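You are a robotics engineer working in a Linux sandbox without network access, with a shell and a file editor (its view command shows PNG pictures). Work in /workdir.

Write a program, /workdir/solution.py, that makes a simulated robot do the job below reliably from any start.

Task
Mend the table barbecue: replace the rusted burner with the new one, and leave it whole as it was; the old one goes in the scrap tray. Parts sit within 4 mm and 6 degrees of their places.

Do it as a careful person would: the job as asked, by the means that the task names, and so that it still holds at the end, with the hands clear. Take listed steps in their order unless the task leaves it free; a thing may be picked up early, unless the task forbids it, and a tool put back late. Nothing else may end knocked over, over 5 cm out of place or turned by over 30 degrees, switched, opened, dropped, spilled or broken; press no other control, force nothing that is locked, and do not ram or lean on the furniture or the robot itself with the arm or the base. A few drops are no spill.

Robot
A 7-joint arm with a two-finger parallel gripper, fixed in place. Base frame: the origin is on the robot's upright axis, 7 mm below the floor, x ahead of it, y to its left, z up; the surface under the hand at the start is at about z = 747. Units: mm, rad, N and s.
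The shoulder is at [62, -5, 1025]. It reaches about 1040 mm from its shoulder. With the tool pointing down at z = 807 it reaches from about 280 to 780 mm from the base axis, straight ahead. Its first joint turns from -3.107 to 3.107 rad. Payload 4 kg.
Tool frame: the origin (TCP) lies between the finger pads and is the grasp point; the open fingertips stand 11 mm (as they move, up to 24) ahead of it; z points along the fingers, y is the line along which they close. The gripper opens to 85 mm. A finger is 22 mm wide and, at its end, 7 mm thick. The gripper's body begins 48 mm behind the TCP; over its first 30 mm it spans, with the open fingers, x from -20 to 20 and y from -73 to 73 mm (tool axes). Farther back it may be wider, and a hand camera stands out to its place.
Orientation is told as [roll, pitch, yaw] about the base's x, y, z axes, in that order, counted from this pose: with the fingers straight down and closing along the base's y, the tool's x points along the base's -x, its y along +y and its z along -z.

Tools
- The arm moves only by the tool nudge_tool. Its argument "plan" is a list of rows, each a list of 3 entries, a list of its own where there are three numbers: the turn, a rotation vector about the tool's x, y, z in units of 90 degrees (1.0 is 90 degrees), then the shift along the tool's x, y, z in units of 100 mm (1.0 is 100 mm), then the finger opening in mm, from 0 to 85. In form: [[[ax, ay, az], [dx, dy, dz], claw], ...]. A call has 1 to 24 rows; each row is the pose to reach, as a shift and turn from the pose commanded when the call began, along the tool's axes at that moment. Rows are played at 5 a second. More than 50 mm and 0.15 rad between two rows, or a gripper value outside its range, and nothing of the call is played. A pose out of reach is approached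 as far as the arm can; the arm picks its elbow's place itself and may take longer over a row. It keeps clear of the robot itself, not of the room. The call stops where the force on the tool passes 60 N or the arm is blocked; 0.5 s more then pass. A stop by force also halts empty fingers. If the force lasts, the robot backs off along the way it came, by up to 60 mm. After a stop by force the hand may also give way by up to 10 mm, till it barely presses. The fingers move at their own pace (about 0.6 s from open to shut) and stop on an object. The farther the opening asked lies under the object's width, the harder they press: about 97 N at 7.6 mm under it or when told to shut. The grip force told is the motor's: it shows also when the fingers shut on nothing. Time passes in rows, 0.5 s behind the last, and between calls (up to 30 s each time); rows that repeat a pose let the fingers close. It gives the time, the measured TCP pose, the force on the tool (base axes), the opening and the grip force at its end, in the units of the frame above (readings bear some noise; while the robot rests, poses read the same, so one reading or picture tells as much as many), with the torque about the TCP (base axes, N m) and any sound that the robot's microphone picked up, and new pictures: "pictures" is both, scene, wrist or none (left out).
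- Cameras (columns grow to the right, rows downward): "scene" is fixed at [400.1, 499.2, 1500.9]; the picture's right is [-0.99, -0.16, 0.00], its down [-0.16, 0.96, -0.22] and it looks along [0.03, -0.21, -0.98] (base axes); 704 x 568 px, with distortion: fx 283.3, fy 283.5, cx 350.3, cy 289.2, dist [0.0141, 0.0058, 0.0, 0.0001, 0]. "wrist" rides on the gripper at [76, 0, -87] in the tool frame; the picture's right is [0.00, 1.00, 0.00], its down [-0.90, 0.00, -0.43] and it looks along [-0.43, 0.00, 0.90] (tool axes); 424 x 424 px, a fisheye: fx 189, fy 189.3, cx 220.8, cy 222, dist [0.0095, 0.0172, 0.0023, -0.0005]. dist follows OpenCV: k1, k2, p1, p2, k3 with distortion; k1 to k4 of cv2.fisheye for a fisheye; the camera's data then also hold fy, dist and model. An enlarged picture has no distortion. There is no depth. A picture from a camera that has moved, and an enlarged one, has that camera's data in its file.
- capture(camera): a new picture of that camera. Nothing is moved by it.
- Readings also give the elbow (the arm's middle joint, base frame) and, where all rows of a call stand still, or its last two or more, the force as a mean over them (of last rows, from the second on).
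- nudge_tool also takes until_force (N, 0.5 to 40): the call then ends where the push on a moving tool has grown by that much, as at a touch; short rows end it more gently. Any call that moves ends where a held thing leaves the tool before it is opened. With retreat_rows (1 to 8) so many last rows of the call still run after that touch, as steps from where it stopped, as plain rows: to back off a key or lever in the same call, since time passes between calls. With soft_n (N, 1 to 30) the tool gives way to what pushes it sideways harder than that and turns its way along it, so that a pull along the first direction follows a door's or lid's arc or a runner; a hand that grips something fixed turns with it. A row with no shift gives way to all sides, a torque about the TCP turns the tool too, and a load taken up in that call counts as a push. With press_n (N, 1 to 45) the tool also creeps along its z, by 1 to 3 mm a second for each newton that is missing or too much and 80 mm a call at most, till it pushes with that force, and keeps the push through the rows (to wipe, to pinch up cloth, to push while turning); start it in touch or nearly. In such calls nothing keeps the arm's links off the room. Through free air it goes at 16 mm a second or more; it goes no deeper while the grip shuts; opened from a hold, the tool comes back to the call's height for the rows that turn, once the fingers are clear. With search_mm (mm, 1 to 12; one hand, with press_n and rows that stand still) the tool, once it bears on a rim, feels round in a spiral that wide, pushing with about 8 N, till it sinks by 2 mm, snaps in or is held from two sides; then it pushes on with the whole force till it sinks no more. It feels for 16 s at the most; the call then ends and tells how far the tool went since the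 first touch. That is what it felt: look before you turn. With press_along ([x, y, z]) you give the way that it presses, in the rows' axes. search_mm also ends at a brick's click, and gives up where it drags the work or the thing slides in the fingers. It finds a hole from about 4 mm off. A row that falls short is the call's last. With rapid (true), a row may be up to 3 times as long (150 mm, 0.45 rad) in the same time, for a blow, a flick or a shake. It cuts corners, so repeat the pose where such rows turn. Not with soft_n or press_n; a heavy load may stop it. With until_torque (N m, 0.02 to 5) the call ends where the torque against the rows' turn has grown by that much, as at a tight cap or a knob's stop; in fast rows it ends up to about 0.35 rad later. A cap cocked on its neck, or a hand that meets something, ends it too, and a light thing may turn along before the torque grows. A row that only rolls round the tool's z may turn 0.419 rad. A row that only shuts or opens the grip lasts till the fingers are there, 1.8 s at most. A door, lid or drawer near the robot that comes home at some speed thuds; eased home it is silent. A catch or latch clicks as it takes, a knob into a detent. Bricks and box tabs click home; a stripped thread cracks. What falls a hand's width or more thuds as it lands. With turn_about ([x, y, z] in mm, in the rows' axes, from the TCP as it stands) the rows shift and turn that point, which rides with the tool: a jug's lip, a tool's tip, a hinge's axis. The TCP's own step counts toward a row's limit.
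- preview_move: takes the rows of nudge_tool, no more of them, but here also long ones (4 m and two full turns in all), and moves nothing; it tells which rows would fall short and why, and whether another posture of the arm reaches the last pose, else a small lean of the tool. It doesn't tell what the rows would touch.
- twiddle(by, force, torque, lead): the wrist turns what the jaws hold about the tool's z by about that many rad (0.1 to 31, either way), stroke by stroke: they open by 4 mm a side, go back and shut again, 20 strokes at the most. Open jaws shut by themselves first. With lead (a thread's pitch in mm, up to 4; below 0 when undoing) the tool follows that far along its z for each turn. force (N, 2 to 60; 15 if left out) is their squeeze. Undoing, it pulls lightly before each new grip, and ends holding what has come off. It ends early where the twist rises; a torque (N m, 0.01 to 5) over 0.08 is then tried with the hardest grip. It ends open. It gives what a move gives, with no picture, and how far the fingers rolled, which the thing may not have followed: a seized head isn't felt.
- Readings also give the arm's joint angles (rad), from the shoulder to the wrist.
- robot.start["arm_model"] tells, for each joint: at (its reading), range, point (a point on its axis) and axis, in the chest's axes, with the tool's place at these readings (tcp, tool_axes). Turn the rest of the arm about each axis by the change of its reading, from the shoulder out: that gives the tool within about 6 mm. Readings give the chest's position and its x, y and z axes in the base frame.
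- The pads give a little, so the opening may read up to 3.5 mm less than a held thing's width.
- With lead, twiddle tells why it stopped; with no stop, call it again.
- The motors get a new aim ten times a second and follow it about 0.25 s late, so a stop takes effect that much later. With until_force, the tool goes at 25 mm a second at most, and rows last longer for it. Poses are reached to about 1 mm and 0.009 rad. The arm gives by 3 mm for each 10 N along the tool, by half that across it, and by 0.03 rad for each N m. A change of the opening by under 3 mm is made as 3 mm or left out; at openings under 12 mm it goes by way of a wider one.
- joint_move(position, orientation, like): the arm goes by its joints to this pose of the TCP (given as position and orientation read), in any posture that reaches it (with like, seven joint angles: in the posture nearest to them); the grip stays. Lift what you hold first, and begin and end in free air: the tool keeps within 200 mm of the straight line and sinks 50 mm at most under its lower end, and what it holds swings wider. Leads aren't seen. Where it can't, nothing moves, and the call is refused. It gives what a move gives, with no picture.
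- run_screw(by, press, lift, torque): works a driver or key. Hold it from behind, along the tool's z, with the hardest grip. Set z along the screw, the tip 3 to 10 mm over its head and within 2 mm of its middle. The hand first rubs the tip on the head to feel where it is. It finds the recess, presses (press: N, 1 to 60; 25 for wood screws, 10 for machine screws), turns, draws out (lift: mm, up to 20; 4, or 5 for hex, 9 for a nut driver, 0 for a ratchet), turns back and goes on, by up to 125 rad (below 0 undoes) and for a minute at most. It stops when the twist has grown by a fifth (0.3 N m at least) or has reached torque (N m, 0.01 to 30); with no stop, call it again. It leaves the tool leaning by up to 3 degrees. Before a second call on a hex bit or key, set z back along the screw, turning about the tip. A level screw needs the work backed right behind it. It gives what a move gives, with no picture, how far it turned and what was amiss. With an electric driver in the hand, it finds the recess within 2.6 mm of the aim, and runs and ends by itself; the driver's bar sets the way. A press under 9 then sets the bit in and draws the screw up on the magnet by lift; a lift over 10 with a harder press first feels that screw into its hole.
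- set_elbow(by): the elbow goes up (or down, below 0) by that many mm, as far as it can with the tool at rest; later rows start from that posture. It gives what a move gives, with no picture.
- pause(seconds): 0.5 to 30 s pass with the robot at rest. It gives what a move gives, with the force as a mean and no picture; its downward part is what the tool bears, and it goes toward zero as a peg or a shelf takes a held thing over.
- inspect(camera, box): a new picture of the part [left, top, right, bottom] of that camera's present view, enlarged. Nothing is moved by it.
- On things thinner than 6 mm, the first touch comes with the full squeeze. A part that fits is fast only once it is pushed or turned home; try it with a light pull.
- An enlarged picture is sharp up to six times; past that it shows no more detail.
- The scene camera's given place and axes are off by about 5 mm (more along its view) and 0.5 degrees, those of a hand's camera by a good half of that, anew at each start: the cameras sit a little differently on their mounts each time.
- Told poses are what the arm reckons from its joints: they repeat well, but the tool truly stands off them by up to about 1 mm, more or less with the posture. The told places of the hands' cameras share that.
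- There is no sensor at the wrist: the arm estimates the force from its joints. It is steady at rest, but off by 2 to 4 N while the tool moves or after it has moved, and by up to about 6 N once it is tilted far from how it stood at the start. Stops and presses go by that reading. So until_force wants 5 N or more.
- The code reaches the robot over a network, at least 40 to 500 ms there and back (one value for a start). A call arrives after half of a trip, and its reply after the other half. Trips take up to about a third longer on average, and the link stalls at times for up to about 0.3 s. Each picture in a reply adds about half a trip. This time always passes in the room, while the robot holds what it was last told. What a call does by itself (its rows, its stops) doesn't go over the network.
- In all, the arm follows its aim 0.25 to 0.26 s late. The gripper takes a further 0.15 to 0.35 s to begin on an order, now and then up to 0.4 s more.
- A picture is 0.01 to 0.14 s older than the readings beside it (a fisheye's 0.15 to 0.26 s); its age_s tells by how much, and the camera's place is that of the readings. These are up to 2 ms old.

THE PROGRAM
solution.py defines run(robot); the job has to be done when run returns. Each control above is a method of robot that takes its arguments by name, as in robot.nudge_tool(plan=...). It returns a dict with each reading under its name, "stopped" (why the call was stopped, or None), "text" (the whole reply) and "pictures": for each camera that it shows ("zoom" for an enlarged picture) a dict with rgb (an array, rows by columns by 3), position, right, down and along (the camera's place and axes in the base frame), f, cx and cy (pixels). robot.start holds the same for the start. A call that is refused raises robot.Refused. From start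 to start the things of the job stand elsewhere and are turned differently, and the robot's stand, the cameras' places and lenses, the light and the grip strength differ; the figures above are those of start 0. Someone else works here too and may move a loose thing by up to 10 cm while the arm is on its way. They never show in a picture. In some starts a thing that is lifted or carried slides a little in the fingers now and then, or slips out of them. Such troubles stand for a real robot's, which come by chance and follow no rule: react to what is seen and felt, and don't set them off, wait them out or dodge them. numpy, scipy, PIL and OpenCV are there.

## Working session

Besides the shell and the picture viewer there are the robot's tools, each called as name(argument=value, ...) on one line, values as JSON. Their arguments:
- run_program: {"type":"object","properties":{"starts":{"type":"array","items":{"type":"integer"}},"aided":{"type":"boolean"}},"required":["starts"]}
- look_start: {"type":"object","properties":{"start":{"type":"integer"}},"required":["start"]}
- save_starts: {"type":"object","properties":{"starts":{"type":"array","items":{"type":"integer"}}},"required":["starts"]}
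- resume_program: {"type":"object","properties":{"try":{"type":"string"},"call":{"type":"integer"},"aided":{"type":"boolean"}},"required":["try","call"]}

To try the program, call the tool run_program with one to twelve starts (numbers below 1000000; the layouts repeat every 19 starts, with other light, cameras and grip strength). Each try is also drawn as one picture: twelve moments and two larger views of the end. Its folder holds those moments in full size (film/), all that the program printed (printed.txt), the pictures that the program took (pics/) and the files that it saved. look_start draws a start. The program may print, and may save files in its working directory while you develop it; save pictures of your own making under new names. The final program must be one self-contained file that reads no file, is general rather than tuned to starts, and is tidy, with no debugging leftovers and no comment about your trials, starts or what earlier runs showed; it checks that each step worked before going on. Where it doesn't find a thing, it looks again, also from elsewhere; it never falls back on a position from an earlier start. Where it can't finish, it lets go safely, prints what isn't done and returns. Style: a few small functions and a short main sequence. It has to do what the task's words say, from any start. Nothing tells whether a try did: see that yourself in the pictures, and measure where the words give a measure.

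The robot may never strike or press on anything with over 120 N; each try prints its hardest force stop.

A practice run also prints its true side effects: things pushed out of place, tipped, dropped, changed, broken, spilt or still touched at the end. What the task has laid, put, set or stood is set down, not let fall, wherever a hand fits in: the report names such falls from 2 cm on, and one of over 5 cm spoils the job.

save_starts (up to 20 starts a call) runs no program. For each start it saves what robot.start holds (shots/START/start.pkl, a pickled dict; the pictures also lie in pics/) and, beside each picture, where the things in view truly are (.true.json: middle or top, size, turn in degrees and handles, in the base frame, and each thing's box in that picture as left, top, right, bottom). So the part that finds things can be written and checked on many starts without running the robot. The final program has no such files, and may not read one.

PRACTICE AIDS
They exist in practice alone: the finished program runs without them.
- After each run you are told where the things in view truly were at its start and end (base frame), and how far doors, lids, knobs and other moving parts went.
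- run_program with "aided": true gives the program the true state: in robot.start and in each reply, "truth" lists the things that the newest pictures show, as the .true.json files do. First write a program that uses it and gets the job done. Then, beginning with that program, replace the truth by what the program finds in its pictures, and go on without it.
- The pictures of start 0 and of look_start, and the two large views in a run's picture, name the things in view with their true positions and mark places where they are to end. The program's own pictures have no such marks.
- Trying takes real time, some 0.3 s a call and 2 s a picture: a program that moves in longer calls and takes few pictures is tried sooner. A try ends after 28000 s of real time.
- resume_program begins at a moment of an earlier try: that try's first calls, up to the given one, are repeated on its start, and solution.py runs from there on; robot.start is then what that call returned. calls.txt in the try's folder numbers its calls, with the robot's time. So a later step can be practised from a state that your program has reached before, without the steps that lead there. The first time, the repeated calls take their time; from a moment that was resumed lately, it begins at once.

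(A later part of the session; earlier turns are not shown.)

```bash
mkdir -p /workdir/dev; cd /workdir; cat > dev/lib0.py <<'EOF'
import numpy as np, cv2
from scipy.spatial.transform import Rotation as Rot
R0=np.diag([-1.,1,-1])
def rot_of(o): return Rot.from_euler('xyz',o).as_matrix()@R0
def down(yaw,pitch=0,roll=0): return Rot.from_euler('xyz',[roll,pitch,yaw]).as_matrix()@R0
class Arm:
    def __init__(s,robot):
        s.r=robot; s.last=robot.start; s.claw=85. if robot.start['opening']>80 else (robot.start['opening'] if robot.start['grip_force']<3 else 0)
    @property
    def p(s): return np.array(s.last['position'],float)
    @property
    def R(s): return rot_of(s.last['orientation'])
    def go(s,p=None,R=None,claw=None,step=45,astep=0.14,hold=0,**kw):
        p=s.p if p is None else np.array(p,float); R=s.R if R is None else R
        if claw is not None: s.claw=claw
        while True:
            d=s.R.T@(p-s.p); w=Rot.from_matrix(s.R.T@R).as_rotvec()
            n=max(1,int(np.ceil(max(np.linalg.norm(d)/step,np.linalg.norm(w)/astep))))
            m=min(n,24-hold)
            rows=[[list(w*i/n/(np.pi/2)),list(d*i/n/100),float(s.claw)] for i in range(1,m+1)]
            if m==n: rows+=[rows[-1]]*hold
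            s.last=s.r.nudge_tool(plan=rows,**({'pictures':'none'}|kw))
            if m==n or s.last['stopped']: return s.last
    def show(s,tag=''):
        l=s.last; print(tag,l['t'],l['position'],l['orientation'],'F',l['contact_force'],'M',l['moment'],'o',l['opening'],l['grip_force'],l['stopped'])
def truth(robot,name): return [t for t in robot.start['truth'] if t['name']==name]
EOF
cat dev/lib0.py > solution.py; cat >> solution.py <<'EOF'
def run(robot):
    a=Arm(robot)
    print(robot.start['truth'])
    r=robot.inspect(camera='scene',box=[370,140,490,260]); print(r['text']); print({k:v for k,v in r['pictures']['zoom'].items() if k!='rgb'})
    c=np.array([436,154,0.]); 
    a.go([430,60,1000],down(0)); a.show()
    r=robot.capture(camera='wrist'); print(r['text'])
    r=robot.inspect(camera='wrist',box=[110,110,330,330]); print(r['text']); print({k:v for k,v in r['pictures']['zoom'].items() if k!='rgb'})
    a.go([430,60,900],down(0)); a.show()
    robot.capture(camera='wrist')
    robot.inspect(camera='wrist',box=[110,60,330,280])
    a.go([540,-200,960],down(0,-0.7)); a.show()
    robot.capture(camera='wrist')
    robot.inspect(camera='wrist',box=[60,60,380,380])
    robot.inspect(camera='wrist',box=[60,100,220,260])
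    robot.inspect(camera='wrist',box=[200,100,360,260])
EOF
```

```text
(no output)
```

run_program(starts=[10], aided=true)

```text
start 10: the program ran to its end; ended at 11 s after 12 calls; force stops 0; side effects: none; picture: runs/002_start10/film.png
truly, at the start (base frame, mm): burner middle [433.0, 244.0, 804.0], turned -90.0 degrees; burner middle [412.0, -89.0, 754.0], turned 104.0 degrees; flame tent middle [441.0, 244.0, 838.0], turned -90.0 degrees; flame tent middle [440.0, 64.0, 838.0], turned -90.0 degrees; wire grate middle [441.0, 244.0, 857.0], turned -90.0 degrees; wire grate middle [440.0, 64.0, 857.0], turned -90.0 degrees; scrap top [391.0, -262.0, 748.0], turned -101.0 degrees; scrap tray middle [391.0, -262.0, 762.0], turned -101.0 degrees; leaflet middle [761.0, -202.0, 873.0], turned -102.0 degrees; second barbecue dial middle [282.0, 66.0, 805.0], turned to -0.0 degrees (shut 0.0, open 90.0)
truly, at the end (base frame, mm): burner middle [412.0, -89.0, 754.0], turned 104.0 degrees; flame tent middle [441.0, 244.0, 838.0], turned -90.0 degrees; flame tent middle [440.0, 64.0, 838.0], turned -90.0 degrees; wire grate middle [441.0, 244.0, 857.0], turned -90.0 degrees; wire grate middle [440.0, 64.0, 857.0], turned -90.0 degrees; scrap top [391.0, -262.0, 748.0], turned -101.0 degrees; leaflet middle [761.0, -202.0, 873.0], turned -102.0 degrees; scrap tray middle [391.0, -262.0, 762.0], turned -101.0 degrees; second barbecue dial middle [282.0, 66.0, 805.0], turned to -0.0 degrees (shut 0.0, open 90.0); table barbecue middle [434.0, 154.0, 808.0], turned -90.0 degrees
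truly, parts that move: second barbecue dial turns from 0 (shut) to 90 (open) degrees: -0 at the start, -0 to -0 on the way, -0 at the end; first barbecue dial turns from 0 (shut) to 90 (open) degrees: -0 at the start, -0 to -0 on the way, -0 at the end
[{'name': 'burner', 'centre': [433.0, 244.0, 804.0], 'size': [26.0, 234.0, 19.0], 'yaw': -90.0, 'tilt': 0, 'foot_top_z': [795.0, 814.0]}, {'name': 'burner', 'centre': [412.0, -89.0, 754.0], 'size': [26.0, 234.0, 19.0], 'yaw': 104.0, 'tilt': 0, 'foot_top_z': [744.0, 763.0]}, {'name': 'flame tent', 'centre': [441.0, 244.0, 838.0], 'size': [56.0, 242.0, 22.0], 'yaw': -90.0, 'tilt': 0, 'foot_top_z': [827.0, 849.0]}, {'name': 'flame tent', 'centre': [440.0, 64.0, 838.0], 'size': [56.0, 242.0, 22.0], 'yaw': -90.0, 'tilt': 0, 'foot_top_z': [827.0, 849.0]}, {'name': 'wire grate', 'centre': [441.0, 244.0, 857.0], 'size': [172.0, 261.0, 13.0], 'yaw': -90.0, 'tilt': 0, 'foot_top_z': [851.0, 864.0]}, {'name': 'wire grate', 'centre': [440.0, 64.0, 857.0], 'size': [172.0, 261.0, 13.0], 'yaw': -90.0, 'tilt': 0, 'foot_top_z': [851.0, 864.0]}, {'name': 'scrap', 'top': [391.0, -262.0, 748.0], 'size': [108.0, 265.0], 'yaw': -101.0}, {'name': 'scrap tray', 'centre': [391.0, -262.0, 762.0], 'size': [114.0, 271.0, 35.0], 'yaw': -101.0, 'tilt': 0, 'foot_top_z': [744.0, 779.0]}, {'name': 'leaflet', 'centre': [761.0, -202.0, 873.0], 'size': [408.0, 187.0, 258.0], 'yaw': -102.0, 'tilt': 0, 'foot_top_z': [744.0, 1002.0]}, {'name': 'second barbecue dial', 'centre': [282.0, 66.0, 805.0], 'handles': [[280.0, 66.0, 805.0]], 'moves': 'turns', 'axis': [-1.0, 0.01, 0.0], 'pivot': [290.0, 65.0, 805.0], 'now': -0.0, 'shut_open': [0.0, 90.0]}]
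4.78 times; it has an f, cx and cy of its own
{'position': array([  52. ,  499. , 1504.7]), 'right': array([-0.4528, -0.8916,  0.    ]), 'down': array([-0.6946,  0.3528, -0.627 ]), 'along': array([ 0.559 , -0.2839, -0.779 ]), 'f': 1328.9, 'cx': -27.2, 'cy': 708.4, 'age_s': 0.116}
 2.7 [430.1, 60.1, 1000.2] [-0.002, -0.002, 0.0] F [0.4, -0.9, 0.7] M [0.02, 0.14, -0.14] o 85.1 0.1 None
taken
1.50 times; it has an f, cx and cy of its own
{'position': array([ 354. ,   59.2, 1087. ]), 'right': array([ 1.e-03,  1.e+00, -9.e-04]), 'down': array([ 9.024e-01, -5.000e-04,  4.309e-01]), 'along': array([ 0.4309, -0.0012, -0.9024]), 'f': 283.2, 'cx': 213.9, 'cy': 216.7, 'age_s': 0.158}
 5.1 [429.8, 59.4, 899.1] [-0.002, 0.002, 0.0] F [0.8, -1.0, 1.1] M [0.13, 0.18, 0.27] o 85.1 0.1 None
 8.5 [540.7, -199.4, 959.1] [0.0, -0.7, 0.005] F [1.4, 0.8, 1.8] M [-0.05, 0.38, -0.1] o 85.1 0.2 None
```

```bash
cd /workdir; ls -R runs | head -60; cat runs/002_start10/calls.txt; python3 -c "
from PIL import Image
import glob
for f in sorted(glob.glob('runs/002_start10/pics/*.png')): print(f,Image.open(f).size)"
```

```text
runs:
002_start10

runs/002_start10:
calls.txt
film
film.png
pics
printed.txt
solution.py

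runs/002_start10/film:
00_0s.png
01_0s.png
02_5s.png
03_5s.png
04_5s.png
05_5s.png
06_10s.png
07_10s.png
08_10s.png
09_10s.png
10_11s.png
11_11s.png

runs/002_start10/pics:
000_scene.json
000_scene.png
000_wrist.json
000_wrist.png
001_zoom.json
001_zoom.png
003_wrist.json
003_wrist.png
004_zoom.json
004_zoom.png
007_wrist.json
007_wrist.png
008_zoom.json
008_zoom.png
010_wrist.json
010_wrist.png
011_zoom.json
011_zoom.png
012_zoom.json
012_zoom.png
013_zoom.json
013_zoom.png
1 0.2 s inspect
2 2.7 s nudge_tool
3 3.0 s capture
4 3.5 s inspect
5 5.1 s nudge_tool
6 5.4 s capture
7 5.8 s inspect
8 8.5 s nudge_tool
9 8.8 s capture
10 9.3 s inspect
11 9.8 s inspect
12 10.2 s inspect
runs/002_start10/pics/000_scene.png (704, 568)
runs/002_start10/pics/000_wrist.png (424, 424)
runs/002_start10/pics/001_zoom.png (704, 570)
runs/002_start10/pics/003_wrist.png (424, 424)
runs/002_start10/pics/004_zoom.png (424, 424)
runs/002_start10/pics/007_wrist.png (424, 424)
runs/002_start10/pics/008_zoom.png (424, 424)
runs/002_start10/pics/010_wrist.png (424, 424)
runs/002_start10/pics/011_zoom.png (424, 424)
runs/002_start10/pics/012_zoom.png (424, 424)
runs/002_start10/pics/013_zoom.png (424, 424)
```

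```bash
cd /workdir; cat > dev/mont.py <<'EOF'
import sys
from PIL import Image, ImageDraw
out,cols,scale=sys.argv[1],int(sys.argv[2]),float(sys.argv[3]); fs=sys.argv[4:]
ims=[Image.open(f).convert('RGB') for f in fs]
ims=[i.resize((int(i.width*scale),int(i.height*scale)),Image.LANCZOS) for i in ims]
w=max(i.width for i in ims);h=max(i.height for i in ims)
W=Image.new('RGB',(w*cols,h*((len(ims)+cols-1)//cols)))
for j,(im,f) in enumerate(zip(ims,fs)):
    ImageDraw.Draw(im).text((2,2),'/'.join(f.split('/')[-3:]).replace('/pics',''),fill=(255,255,0)); W.paste(im,(w*(j%cols),h*(j//cols)))
W.save(out)
EOF
P=runs/002_start10/pics; python3 dev/mont.py /tmp/a.png 3 1.5 $P/003_wrist.png $P/004_zoom.png $P/007_wrist.png $P/008_zoom.png $P/010_wrist.png $P/011_zoom.png; python3 dev/mont.py /tmp/b.png 1 2 $P/001_zoom.png
```

```text
(no output)
```

View /tmp/a.png

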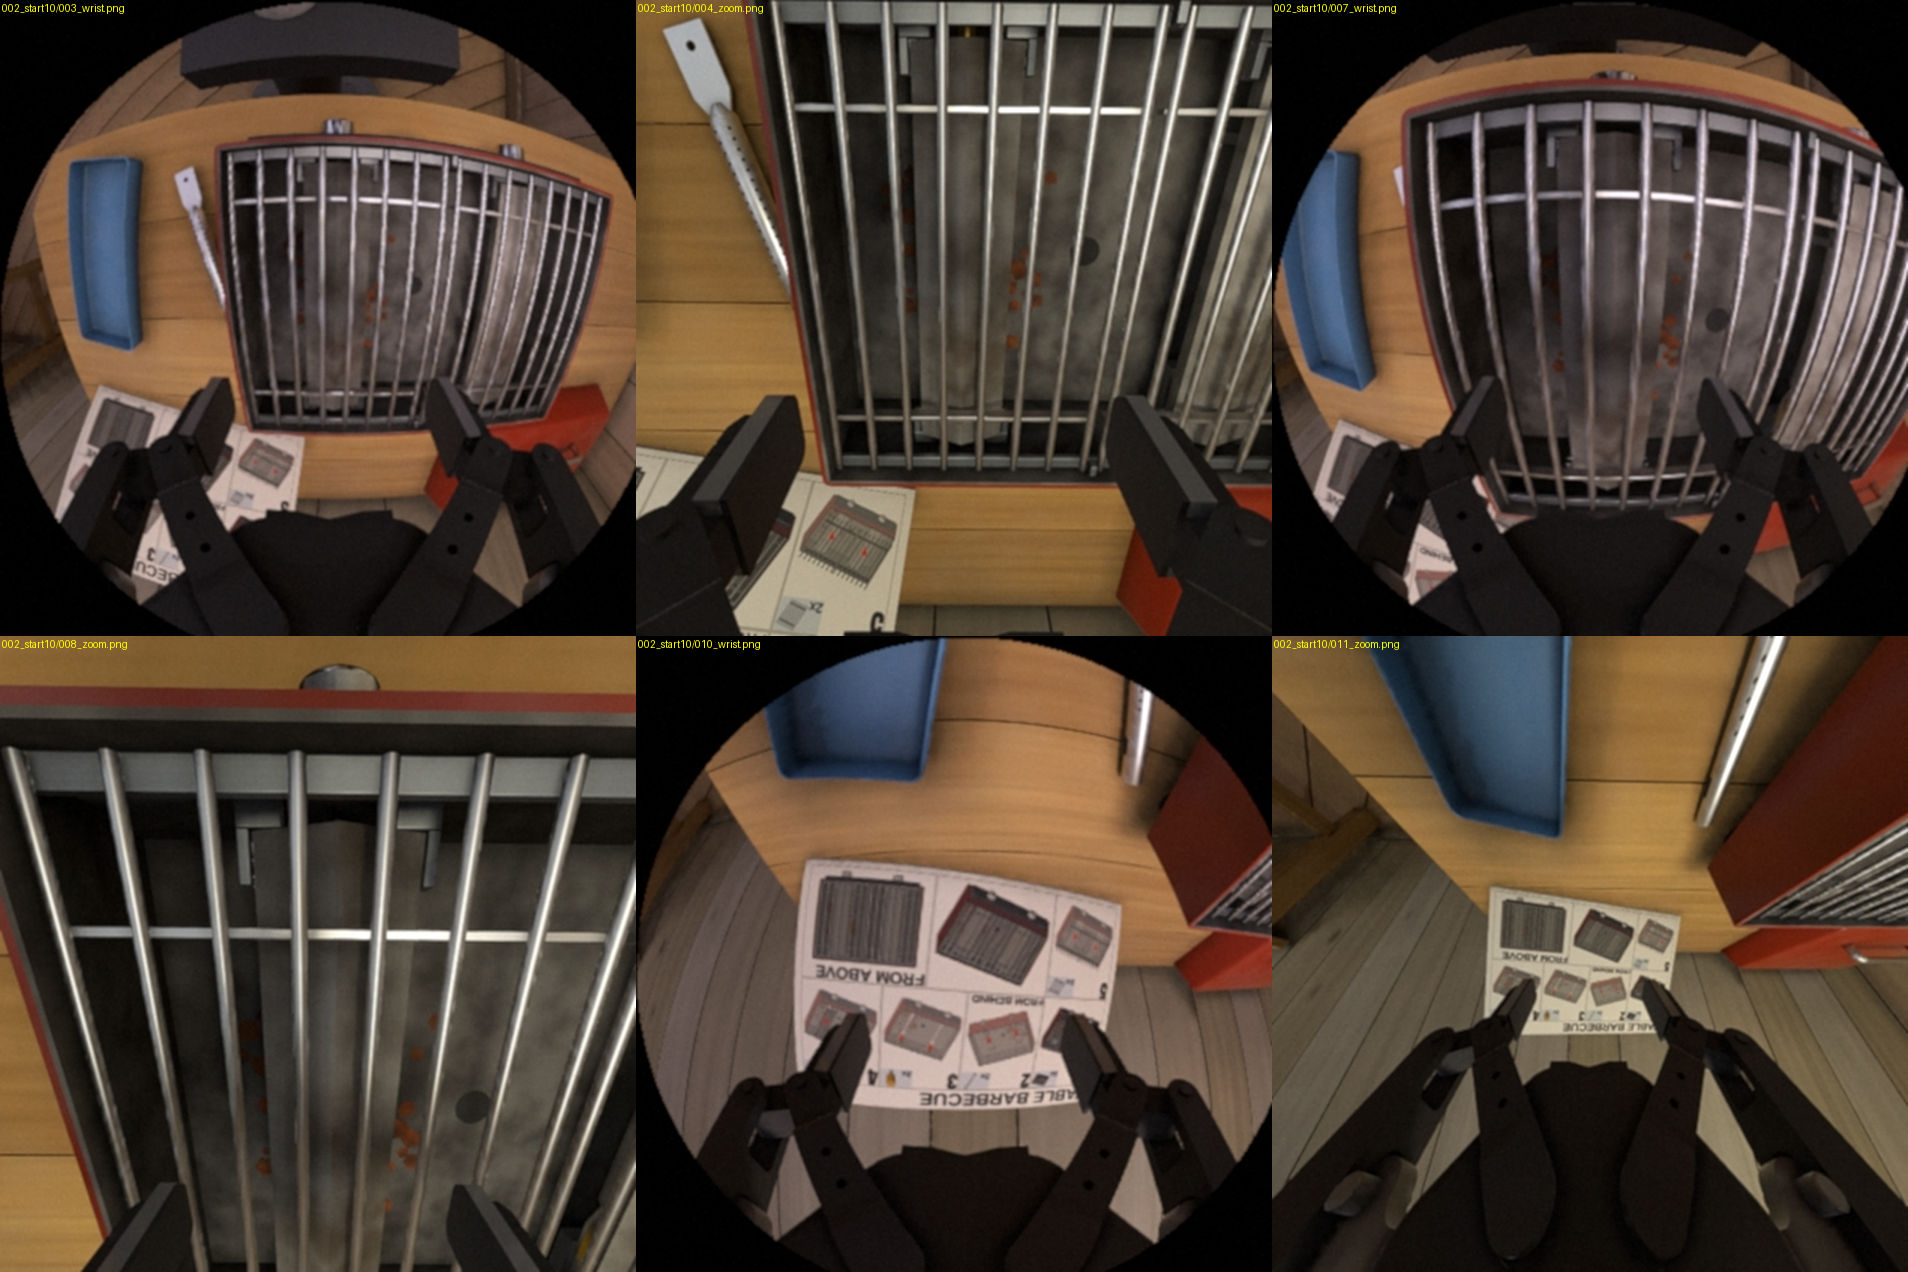

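View /tmp/b.png

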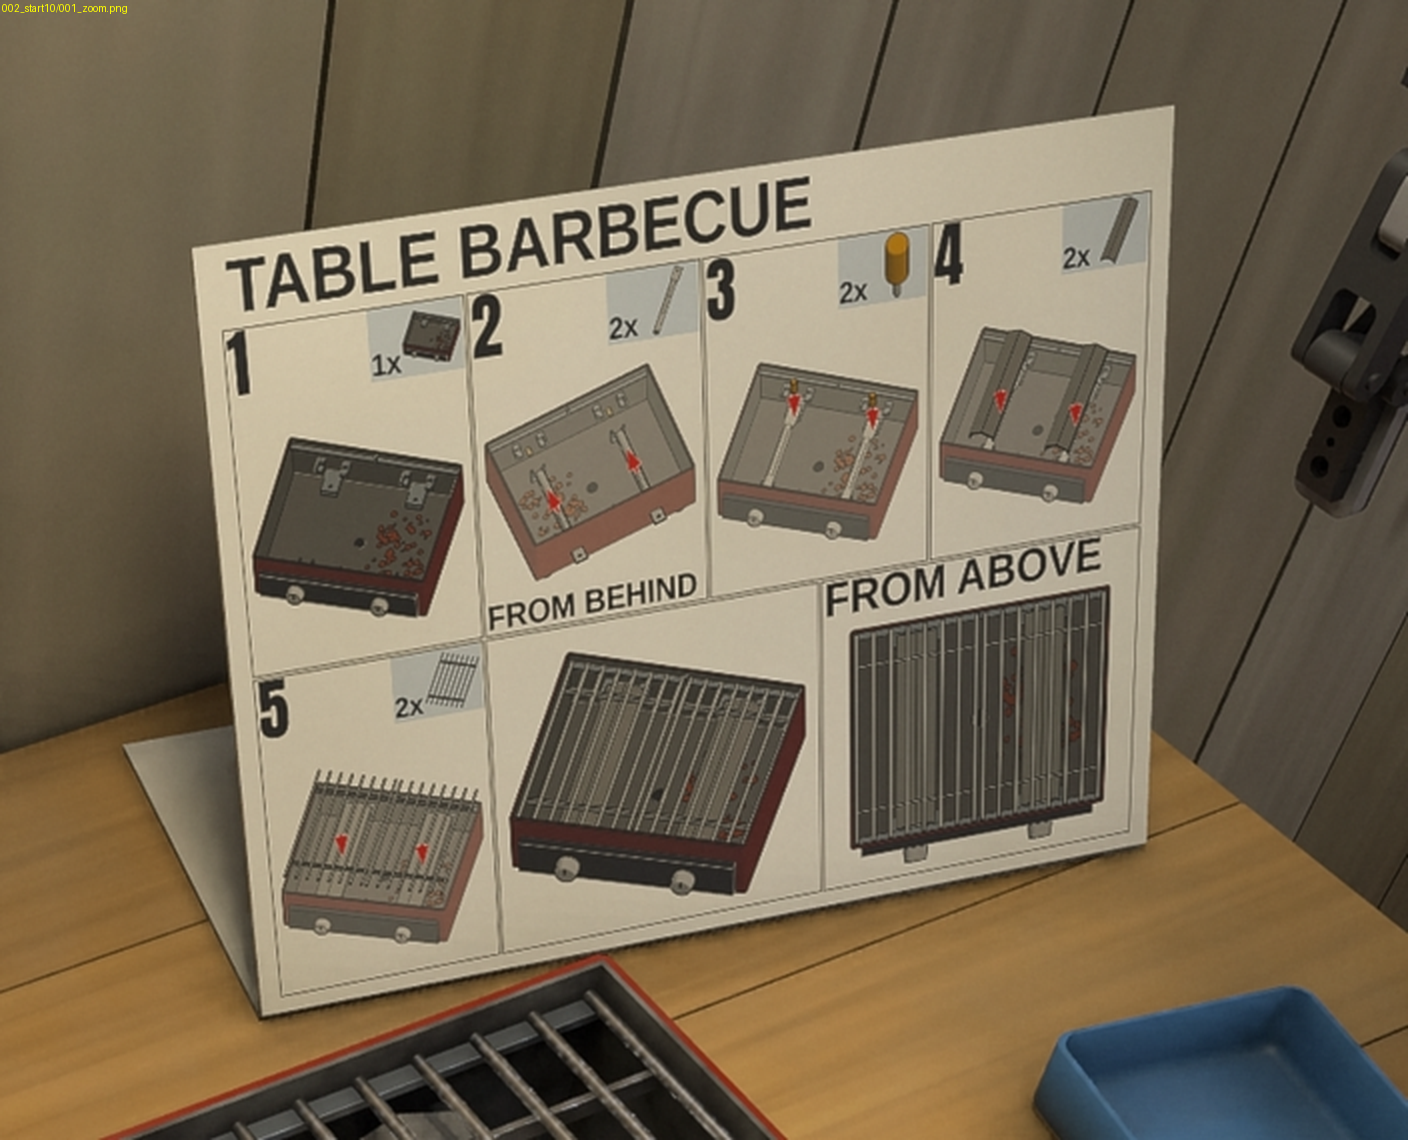

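```bash
cd /workdir; cat dev/lib0.py > solution.py; cat >> solution.py <<'EOF'
def run(robot):
    a=Arm(robot)
    a.go([520,-150,960],down(-0.2,-1.0)); a.show()
    a.go([640,-175,900],down(-0.2,-0.9)); a.show()
    robot.capture(camera='wrist')
    for b in ([100,170,200,270],[170,170,270,270],[240,170,340,270],[100,100,200,200],[170,100,270,200],[240,100,340,200]):
        robot.inspect(camera='wrist',box=b)
EOF
```

```text
(no output)
```

run_program(starts=[10], aided=true)

```text
start 10: the program ran to its end; ended at 9 s after 9 calls; force stops 0; side effects: none; picture: runs/003_start10/film.png
truly, at the start (base frame, mm): burner middle [433.0, 244.0, 804.0], turned -90.0 degrees; burner middle [412.0, -89.0, 754.0], turned 104.0 degrees; flame tent middle [441.0, 244.0, 838.0], turned -90.0 degrees; flame tent middle [440.0, 64.0, 838.0], turned -90.0 degrees; wire grate middle [441.0, 244.0, 857.0], turned -90.0 degrees; wire grate middle [440.0, 64.0, 857.0], turned -90.0 degrees; scrap top [391.0, -262.0, 748.0], turned -101.0 degrees; scrap tray middle [391.0, -262.0, 762.0], turned -101.0 degrees; leaflet middle [761.0, -202.0, 873.0], turned -102.0 degrees; second barbecue dial middle [282.0, 66.0, 805.0], turned to -0.0 degrees (shut 0.0, open 90.0)
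truly, at the end (base frame, mm): burner middle [412.0, -89.0, 754.0], turned 104.0 degrees; flame tent middle [441.0, 244.0, 838.0], turned -90.0 degrees; flame tent middle [440.0, 64.0, 838.0], turned -90.0 degrees; wire grate middle [441.0, 244.0, 857.0], turned -90.0 degrees; wire grate middle [440.0, 64.0, 857.0], turned -90.0 degrees; scrap top [391.0, -262.0, 748.0], turned -101.0 degrees; leaflet middle [761.0, -202.0, 873.0], turned -102.0 degrees; scrap tray middle [391.0, -262.0, 762.0], turned -101.0 degrees; table barbecue middle [434.0, 154.0, 808.0], turned -90.0 degrees; second barbecue dial middle [282.0, 66.0, 805.0], turned to -0.0 degrees (shut 0.0, open 90.0)
truly, parts that move: second barbecue dial turns from 0 (shut) to 90 (open) degrees: -0 at the start, -0 to -0 on the way, -0 at the end
 3.8 [520.0, -149.9, 959.9] [-0.009, -1.002, -0.192] F [1.5, 1.7, 4.2] M [0.04, 0.65, -0.25] o 85.1 0.0 None
 5.7 [640.1, -174.8, 899.3] [0.002, -0.902, -0.199] F [1.5, 0.5, 3.3] M [-0.02, 0.55, -0.18] o 85.1 0.1 None
```

```bash
cd /workdir; P=runs/003_start10/pics; ls $P/*.png;  python3 dev/mont.py /tmp/a.png 4 1.2 $(ls $P/*.png | tail -7)
```

```text
runs/003_start10/pics/000_scene.png
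runs/003_start10/pics/000_wrist.png
runs/003_start10/pics/004_wrist.png
runs/003_start10/pics/005_zoom.png
runs/003_start10/pics/006_zoom.png
runs/003_start10/pics/007_zoom.png
runs/003_start10/pics/008_zoom.png
runs/003_start10/pics/009_zoom.png
runs/003_start10/pics/010_zoom.png
```

View /tmp/a.png

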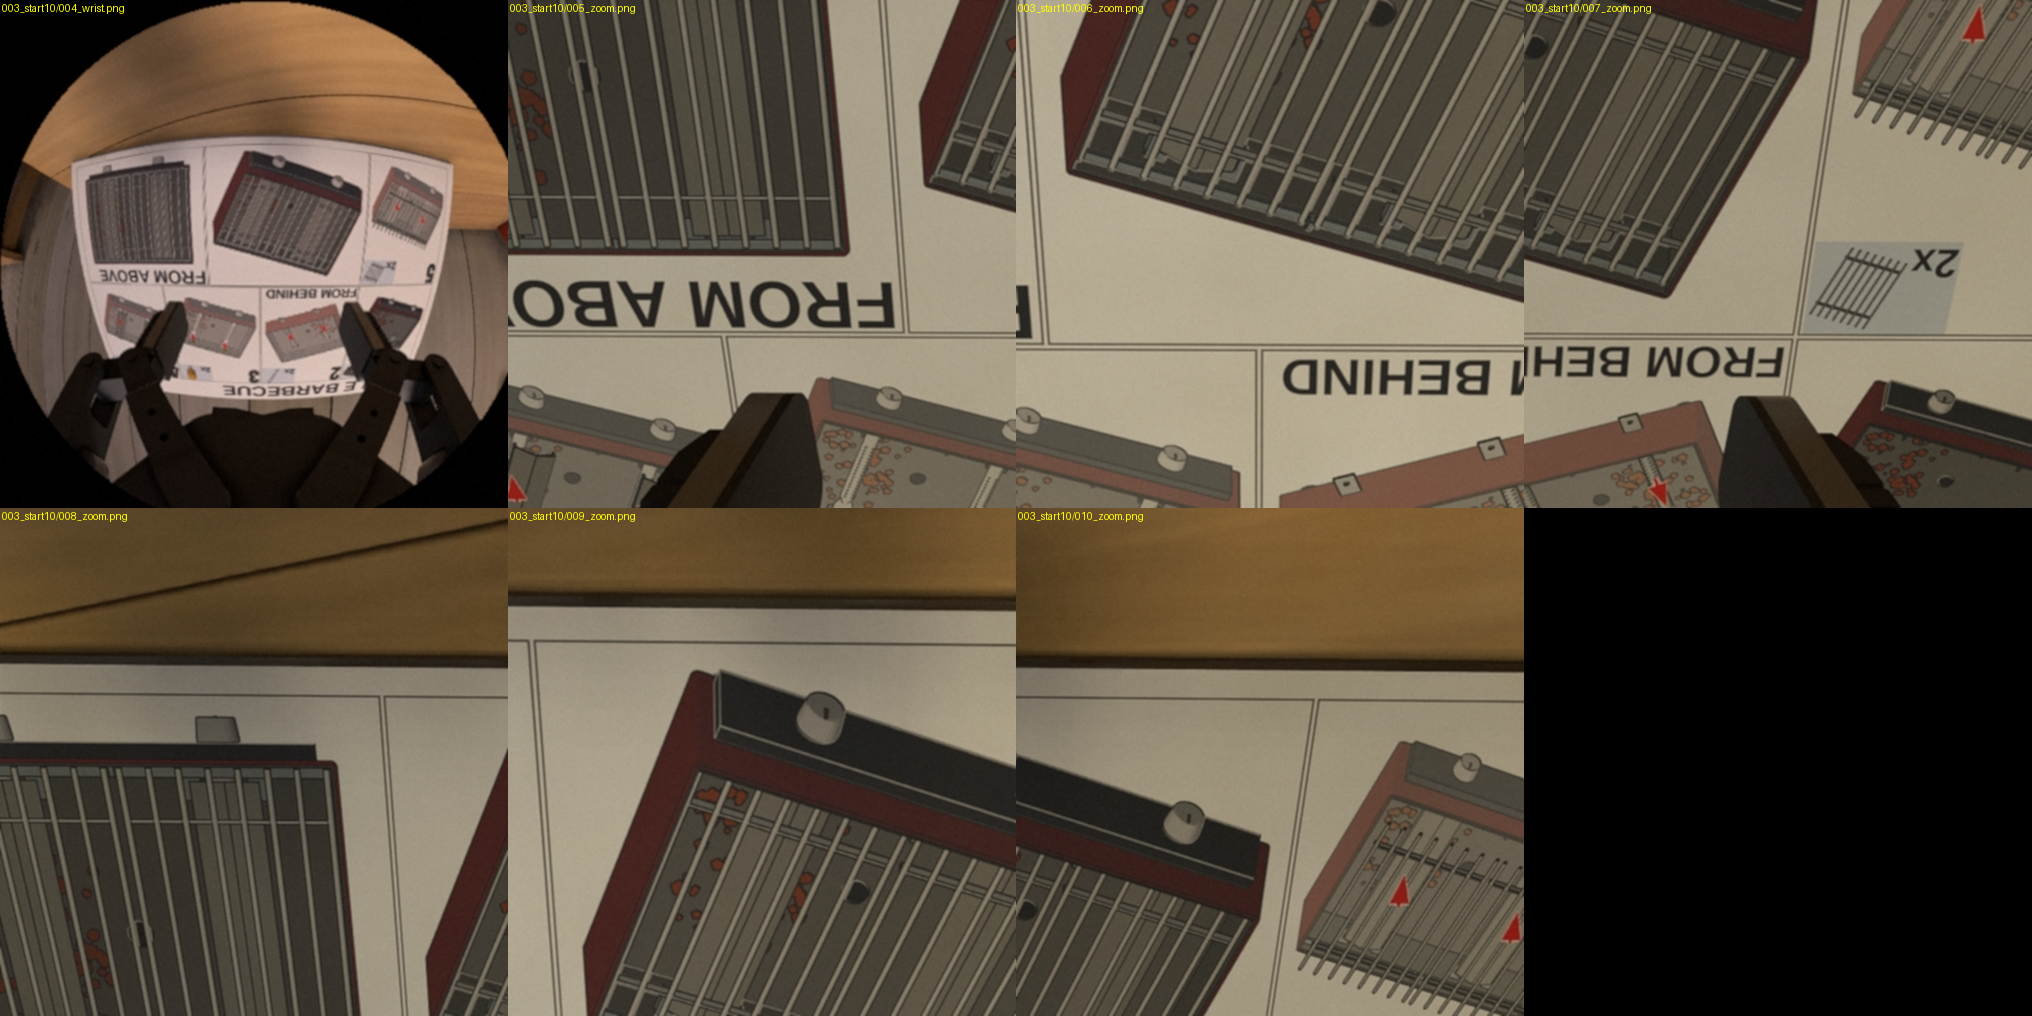

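```bash
cd /workdir; cat dev/lib0.py > solution.py; cat >> solution.py <<'EOF'
def run(robot):
    a=Arm(robot)
    g=np.array([440.5,64.,861.])
    a.go(g+[0,0,70],down(0),claw=40); a.show()
    a.go(g+[0,0,40],down(0),claw=40); a.show()
    robot.capture(camera='wrist')
    a.go(g+[0,0,11],down(0),step=10,until_force=8); a.show()
    robot.inspect(camera='wrist',box=[140,180,300,340])
    a.go(claw=0,hold=1); a.show('grip')
    robot.inspect(camera='wrist',box=[140,180,300,340])
    a.go(a.p+[0,0,50],step=15); a.show('lift')
    robot.capture(camera='wrist')
    a.go(a.p+[0,190,0],step=30); a.show('over')
    a.go(a.p+[0,0,-45],step=5,until_force=6); a.show('down')
    robot.capture(camera='wrist')
    a.go(claw=40,hold=1); a.show('open')
    a.go(a.p+[0,0,80]); a.show('up')
    r=robot.capture(camera='wrist'); print(r['truth'])
    a.go([440,64,920],down(0),claw=85); a.show()
    robot.capture(camera='wrist')
    robot.inspect(camera='wrist',box=[160,60,280,180])
    robot.inspect(camera='wrist',box=[160,240,280,360])
    a.go([440,64,920],down(1.57),claw=85); a.show()
    robot.capture(camera='wrist')
    a.go([500,110,900],down(1.57,0.0),claw=85); a.show()
    robot.capture(camera='wrist')
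    robot.inspect(camera='wrist',box=[100,100,260,260])
EOF
```

```text
(no output)
```

run_program(starts=[10], aided=true)

```text
start 10: the program ran to its end; ended at 28 s after 24 calls; force stops 0; side effects: none; picture: runs/004_start10/film.png
truly, at the start (base frame, mm): burner middle [433.0, 244.0, 804.0], turned -90.0 degrees; burner middle [412.0, -89.0, 754.0], turned 104.0 degrees; flame tent middle [441.0, 244.0, 838.0], turned -90.0 degrees; flame tent middle [440.0, 64.0, 838.0], turned -90.0 degrees; wire grate middle [441.0, 244.0, 857.0], turned -90.0 degrees; wire grate middle [440.0, 64.0, 857.0], turned -90.0 degrees; scrap top [391.0, -262.0, 748.0], turned -101.0 degrees; scrap tray middle [391.0, -262.0, 762.0], turned -101.0 degrees; leaflet middle [761.0, -202.0, 873.0], turned -102.0 degrees; second barbecue dial middle [282.0, 66.0, 805.0], turned to -0.0 degrees (shut 0.0, open 90.0)
truly, at the end (base frame, mm): burner middle [433.0, 244.0, 804.0], turned -90.0 degrees; burner middle [412.0, -89.0, 754.0], turned 104.0 degrees; flame tent middle [441.0, 244.0, 838.0], turned -90.0 degrees; flame tent middle [440.0, 64.0, 838.0], turned -90.0 degrees; wire grate middle [441.0, 244.0, 857.0], turned -90.0 degrees; wire grate middle [441.0, 254.0, 875.0], turned -90.0 degrees; scrap top [391.0, -262.0, 748.0], turned -101.0 degrees; table barbecue middle [434.0, 154.0, 808.0], turned -90.0 degrees; second barbecue dial middle [282.0, 66.0, 805.0], turned to 0.0 degrees (shut 0.0, open 90.0); first barbecue dial middle [283.0, 245.0, 805.0], turned to 0.0 degrees (shut 0.0, open 90.0); leaflet middle [761.0, -202.0, 873.0], turned -102.0 degrees; scrap tray middle [391.0, -262.0, 762.0], turned -101.0 degrees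; barbecue hood middle [772.0, 452.0, 804.0], turned -90.0 degrees
truly, parts that move: second barbecue dial turns from 0 (shut) to 90 (open) degrees: -0 at the start, -0 to -0 on the way, 0 at the end; first barbecue dial turns from 0 (shut) to 90 (open) degrees: -0 at the start, -0 to -0 on the way, 0 at the end
7, -1.7] M [0.13, -0.08, 0.08] o 28.3 24.9 None
over 12.7 [440.3, 253.7, 922.7] [-0.002, 0.0, 0.0] F [1.9, -1.3, -3.5] M [0.1, 0.25, 0.0] o 28.3 24.9 None
down 15.3 [440.9, 254.0, 893.0] [0.009, 0.0, 0.002] F [0.7, -0.7, -1.4] M [-0.02, 0.02, -0.1] o 28.3 24.7 stopped in row 9: the force on the tool changed by as much as was asked; the commanded pose now lies on the row's line, as far along as the tool got
open 17.4 [440.2, 253.9, 893.1] [0.003, -0.002, 0.0] F [1.2, 0.2, 1.0] M [-0.15, 0.16, -0.05] o 40.0 0.1 None
up 18.6 [440.7, 253.7, 973.5] [0.004, -0.005, 0.0] F [0.5, -0.4, 0.3] M [-0.16, 0.15, -0.16] o 40.0 0.1 None
[{'name': 'burner', 'centre': [412.0, -89.0, 754.0], 'size': [26.0, 234.0, 19.0], 'yaw': 104.0, 'tilt': 0, 'foot_top_z': [744.0, 763.0]}, {'name': 'flame tent', 'centre': [441.0, 244.0, 838.0], 'size': [56.0, 242.0, 22.0], 'yaw': -90.0, 'tilt': 0, 'foot_top_z': [827.0, 849.0]}, {'name': 'flame tent', 'centre': [440.0, 64.0, 838.0], 'size': [56.0, 242.0, 22.0], 'yaw': -90.0, 'tilt': 0, 'foot_top_z': [827.0, 849.0]}, {'name': 'wire grate', 'centre': [441.0, 244.0, 857.0], 'size': [172.0, 261.0, 13.0], 'yaw': -90.0, 'tilt': 0, 'foot_top_z': [851.0, 864.0]}, {'name': 'wire grate', 'centre': [441.0, 254.0, 875.0], 'size': [172.0, 261.0, 13.0], 'yaw': -90.0, 'tilt': 3, 'foot_top_z': [863.0, 887.0]}, {'name': 'scrap', 'top': [391.0, -262.0, 748.0], 'size': [108.0, 265.0], 'yaw': -101.0}, {'name': 'table barbecue', 'centre': [434.0, 154.0, 808.0], 'size':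 [364.0, 286.0, 129.0], 'yaw': -90.0, 'tilt': 0, 'foot_top_z': [744.0, 873.0]}, {'name': 'first barbecue dial', 'centre': [283.0, 245.0, 805.0], 'handles': [[282.0, 245.0, 805.0]], 'moves': 'turns', 'axis': [-1.0, 0.01, 0.0], 'pivot': [292.0, 245.0, 805.0], 'now': 0.0, 'shut_open': [0.0, 90.0]}, {'name': 'second barbecue dial', 'centre': [282.0, 66.0, 805.0], 'handles': [[280.0, 66.0, 805.0]], 'moves': 'turns', 'axis': [-1.0, 0.01, 0.0], 'pivot': [290.0, 65.0, 805.0], 'now': 0.0, 'shut_open': [0.0, 90.0]}, {'name': 'barbecue hood', 'centre': [772.0, 452.0, 804.0], 'size': [377.0, 283.0, 120.0], 'yaw': -90.0, 'tilt': 0, 'foot_top_z': [744.0, 864.0], 'handles': [[720.0, 452.0, 854.0]]}]
 21.0 [439.9, 63.5, 920.0] [-0.002, 0.004, 0.003] F [1.2, -1.0, 0.7] M [-0.04, 0.34, -0.04] o 85.1 0.0 None
 25.6 [440.7, 64.2, 920.1] [0.0, 0.002, 1.573] F [1.4, -0.6, 0.7] M [0.04, 0.14, 0.03] o 85.1 0.0 None
 27.4 [499.8, 110.2, 899.0] [0.002, 0.004, 1.569] F [0.5, -0.9, 1.2] M [-0.06, 0.09, 0.08] o 85.1 0.2 None
```

```bash
cd /workdir; head -6 runs/004_start10/printed.txt | cut -c1-250; P=runs/004_start10/pics;  python3 dev/mont.py /tmp/a.png 4 1.2 $(ls $P/*.png | tail -n +3)
```

```text
 2.3 [439.8, 64.1, 930.0] [-0.003, 0.0, -0.002] F [0.4, -0.3, 0.6] M [0.05, 0.0, 0.05] o 39.6 0.0 None
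 3.3 [441.1, 64.5, 901.6] [0.0, 0.002, 0.0] F [0.5, 0.4, 0.7] M [-0.07, -0.08, 0.1] o 39.6 0.1 None
 5.9 [441.0, 63.8, 871.7] [0.0, 0.0, 0.0] F [1.6, 0.1, 1.6] M [0.02, 0.25, 0.08] o 39.6 0.0 None
grip 8.0 [441.0, 63.8, 871.9] [0.0, 0.0, -0.002] F [1.5, 0.3, 1.9] M [-0.07, 0.33, 0.03] o 28.3 25.1 None
lift 10.1 [441.1, 63.7, 922.1] [0.0, 0.0, 0.0] F [-0.6, -0.7, -1.7] M [0.13, -0.08, 0.08] o 28.3 24.9 None
over 12.7 [440.3, 253.7, 922.7] [-0.002, 0.0, 0.0] F [1.9, -1.3, -3.5] M [0.1, 0.25, 0.0] o 28.3 24.9 None
```

View /tmp/a.png

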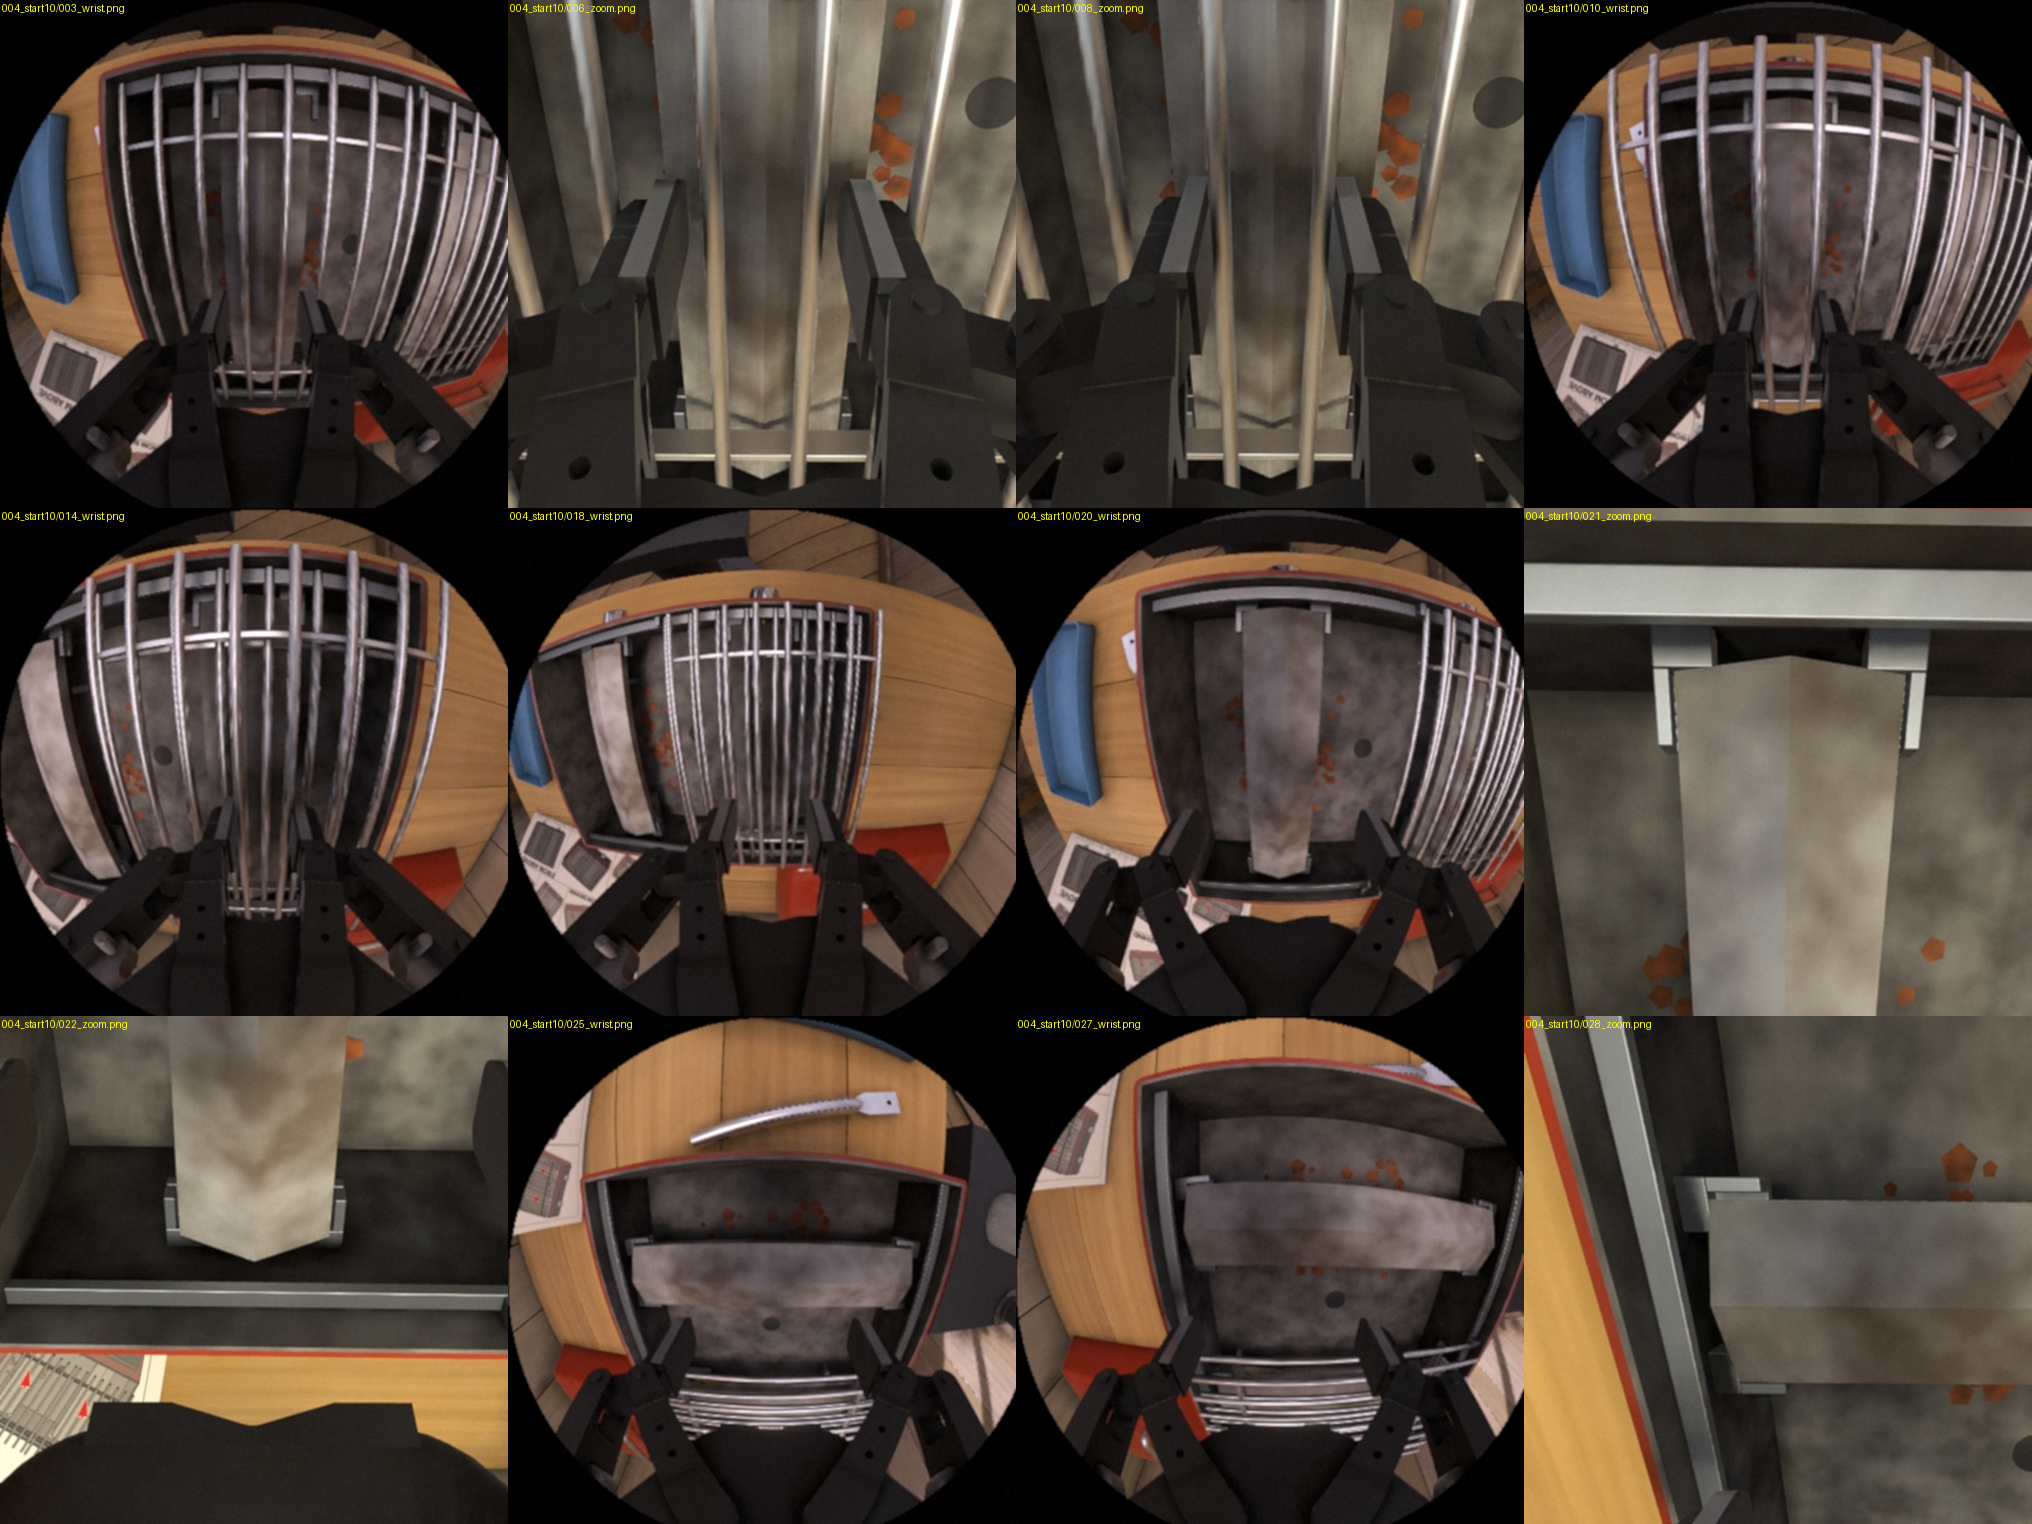

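```bash
cd /workdir; cat dev/lib0.py > solution.py; cat >> solution.py <<'EOF'
def run(robot):
    a=Arm(robot)
    g=np.array([440.5,64.,861.])
    a.go(g+[0,0,70],down(0),claw=40)
    a.go(g+[0,0,11],down(0),step=10,until_force=8); a.show()
    a.go(claw=0,hold=1); a.show('grip')
    a.go(a.p+[0,0,50],step=15); a.show('lift')
    a.go(a.p+[0,180,0],step=30); a.show('over')
    a.go(a.p+[0,0,-45],step=5,until_force=6); a.show('down')
    a.go(claw=40,hold=1); a.show('open')
    a.go(a.p+[0,0,60]); a.show('up')
    a.go([440.5,64,900],down(0),claw=75)
    a.go([440.5,64,838],down(0),step=10,until_force=8); a.show()
    a.go(claw=0,hold=1); a.show('grip')
    robot.inspect(camera='wrist',box=[140,180,300,340])
    a.go(a.p+[0,0,90],step=15); a.show('lift')
    robot.capture(camera='wrist')
    a.go(a.p+[0,180,0],step=30); a.show('over')
    a.go(a.p+[0,0,-55],step=5,until_force=6); a.show('down')
    robot.capture(camera='wrist')
    a.go(claw=66,hold=1); a.show('open')
    a.go(a.p+[0,0,60]); a.show('up')
    r=robot.capture(camera='wrist')
    a.go([440,64,920],down(0),claw=85); a.show()
    r=robot.capture(camera='wrist'); print(r['truth'])
    robot.inspect(camera='wrist',box=[180,70,260,150])
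    robot.inspect(camera='wrist',box=[180,240,260,320])
    a.go([530,64,900],down(0),claw=85); a.show()
    robot.inspect(camera='wrist',box=[180,200,260,280])
    a.go([540,100,900],down(1.57,0.0),claw=85); a.show()
    robot.capture(camera='wrist')
    robot.inspect(camera='wrist',box=[180,160,260,240])
    a.go([350,100,900],down(1.57,0.0),claw=85); a.show()
    robot.inspect(camera='wrist',box=[200,160,280,240])
EOF
```

```text
(no output)
```

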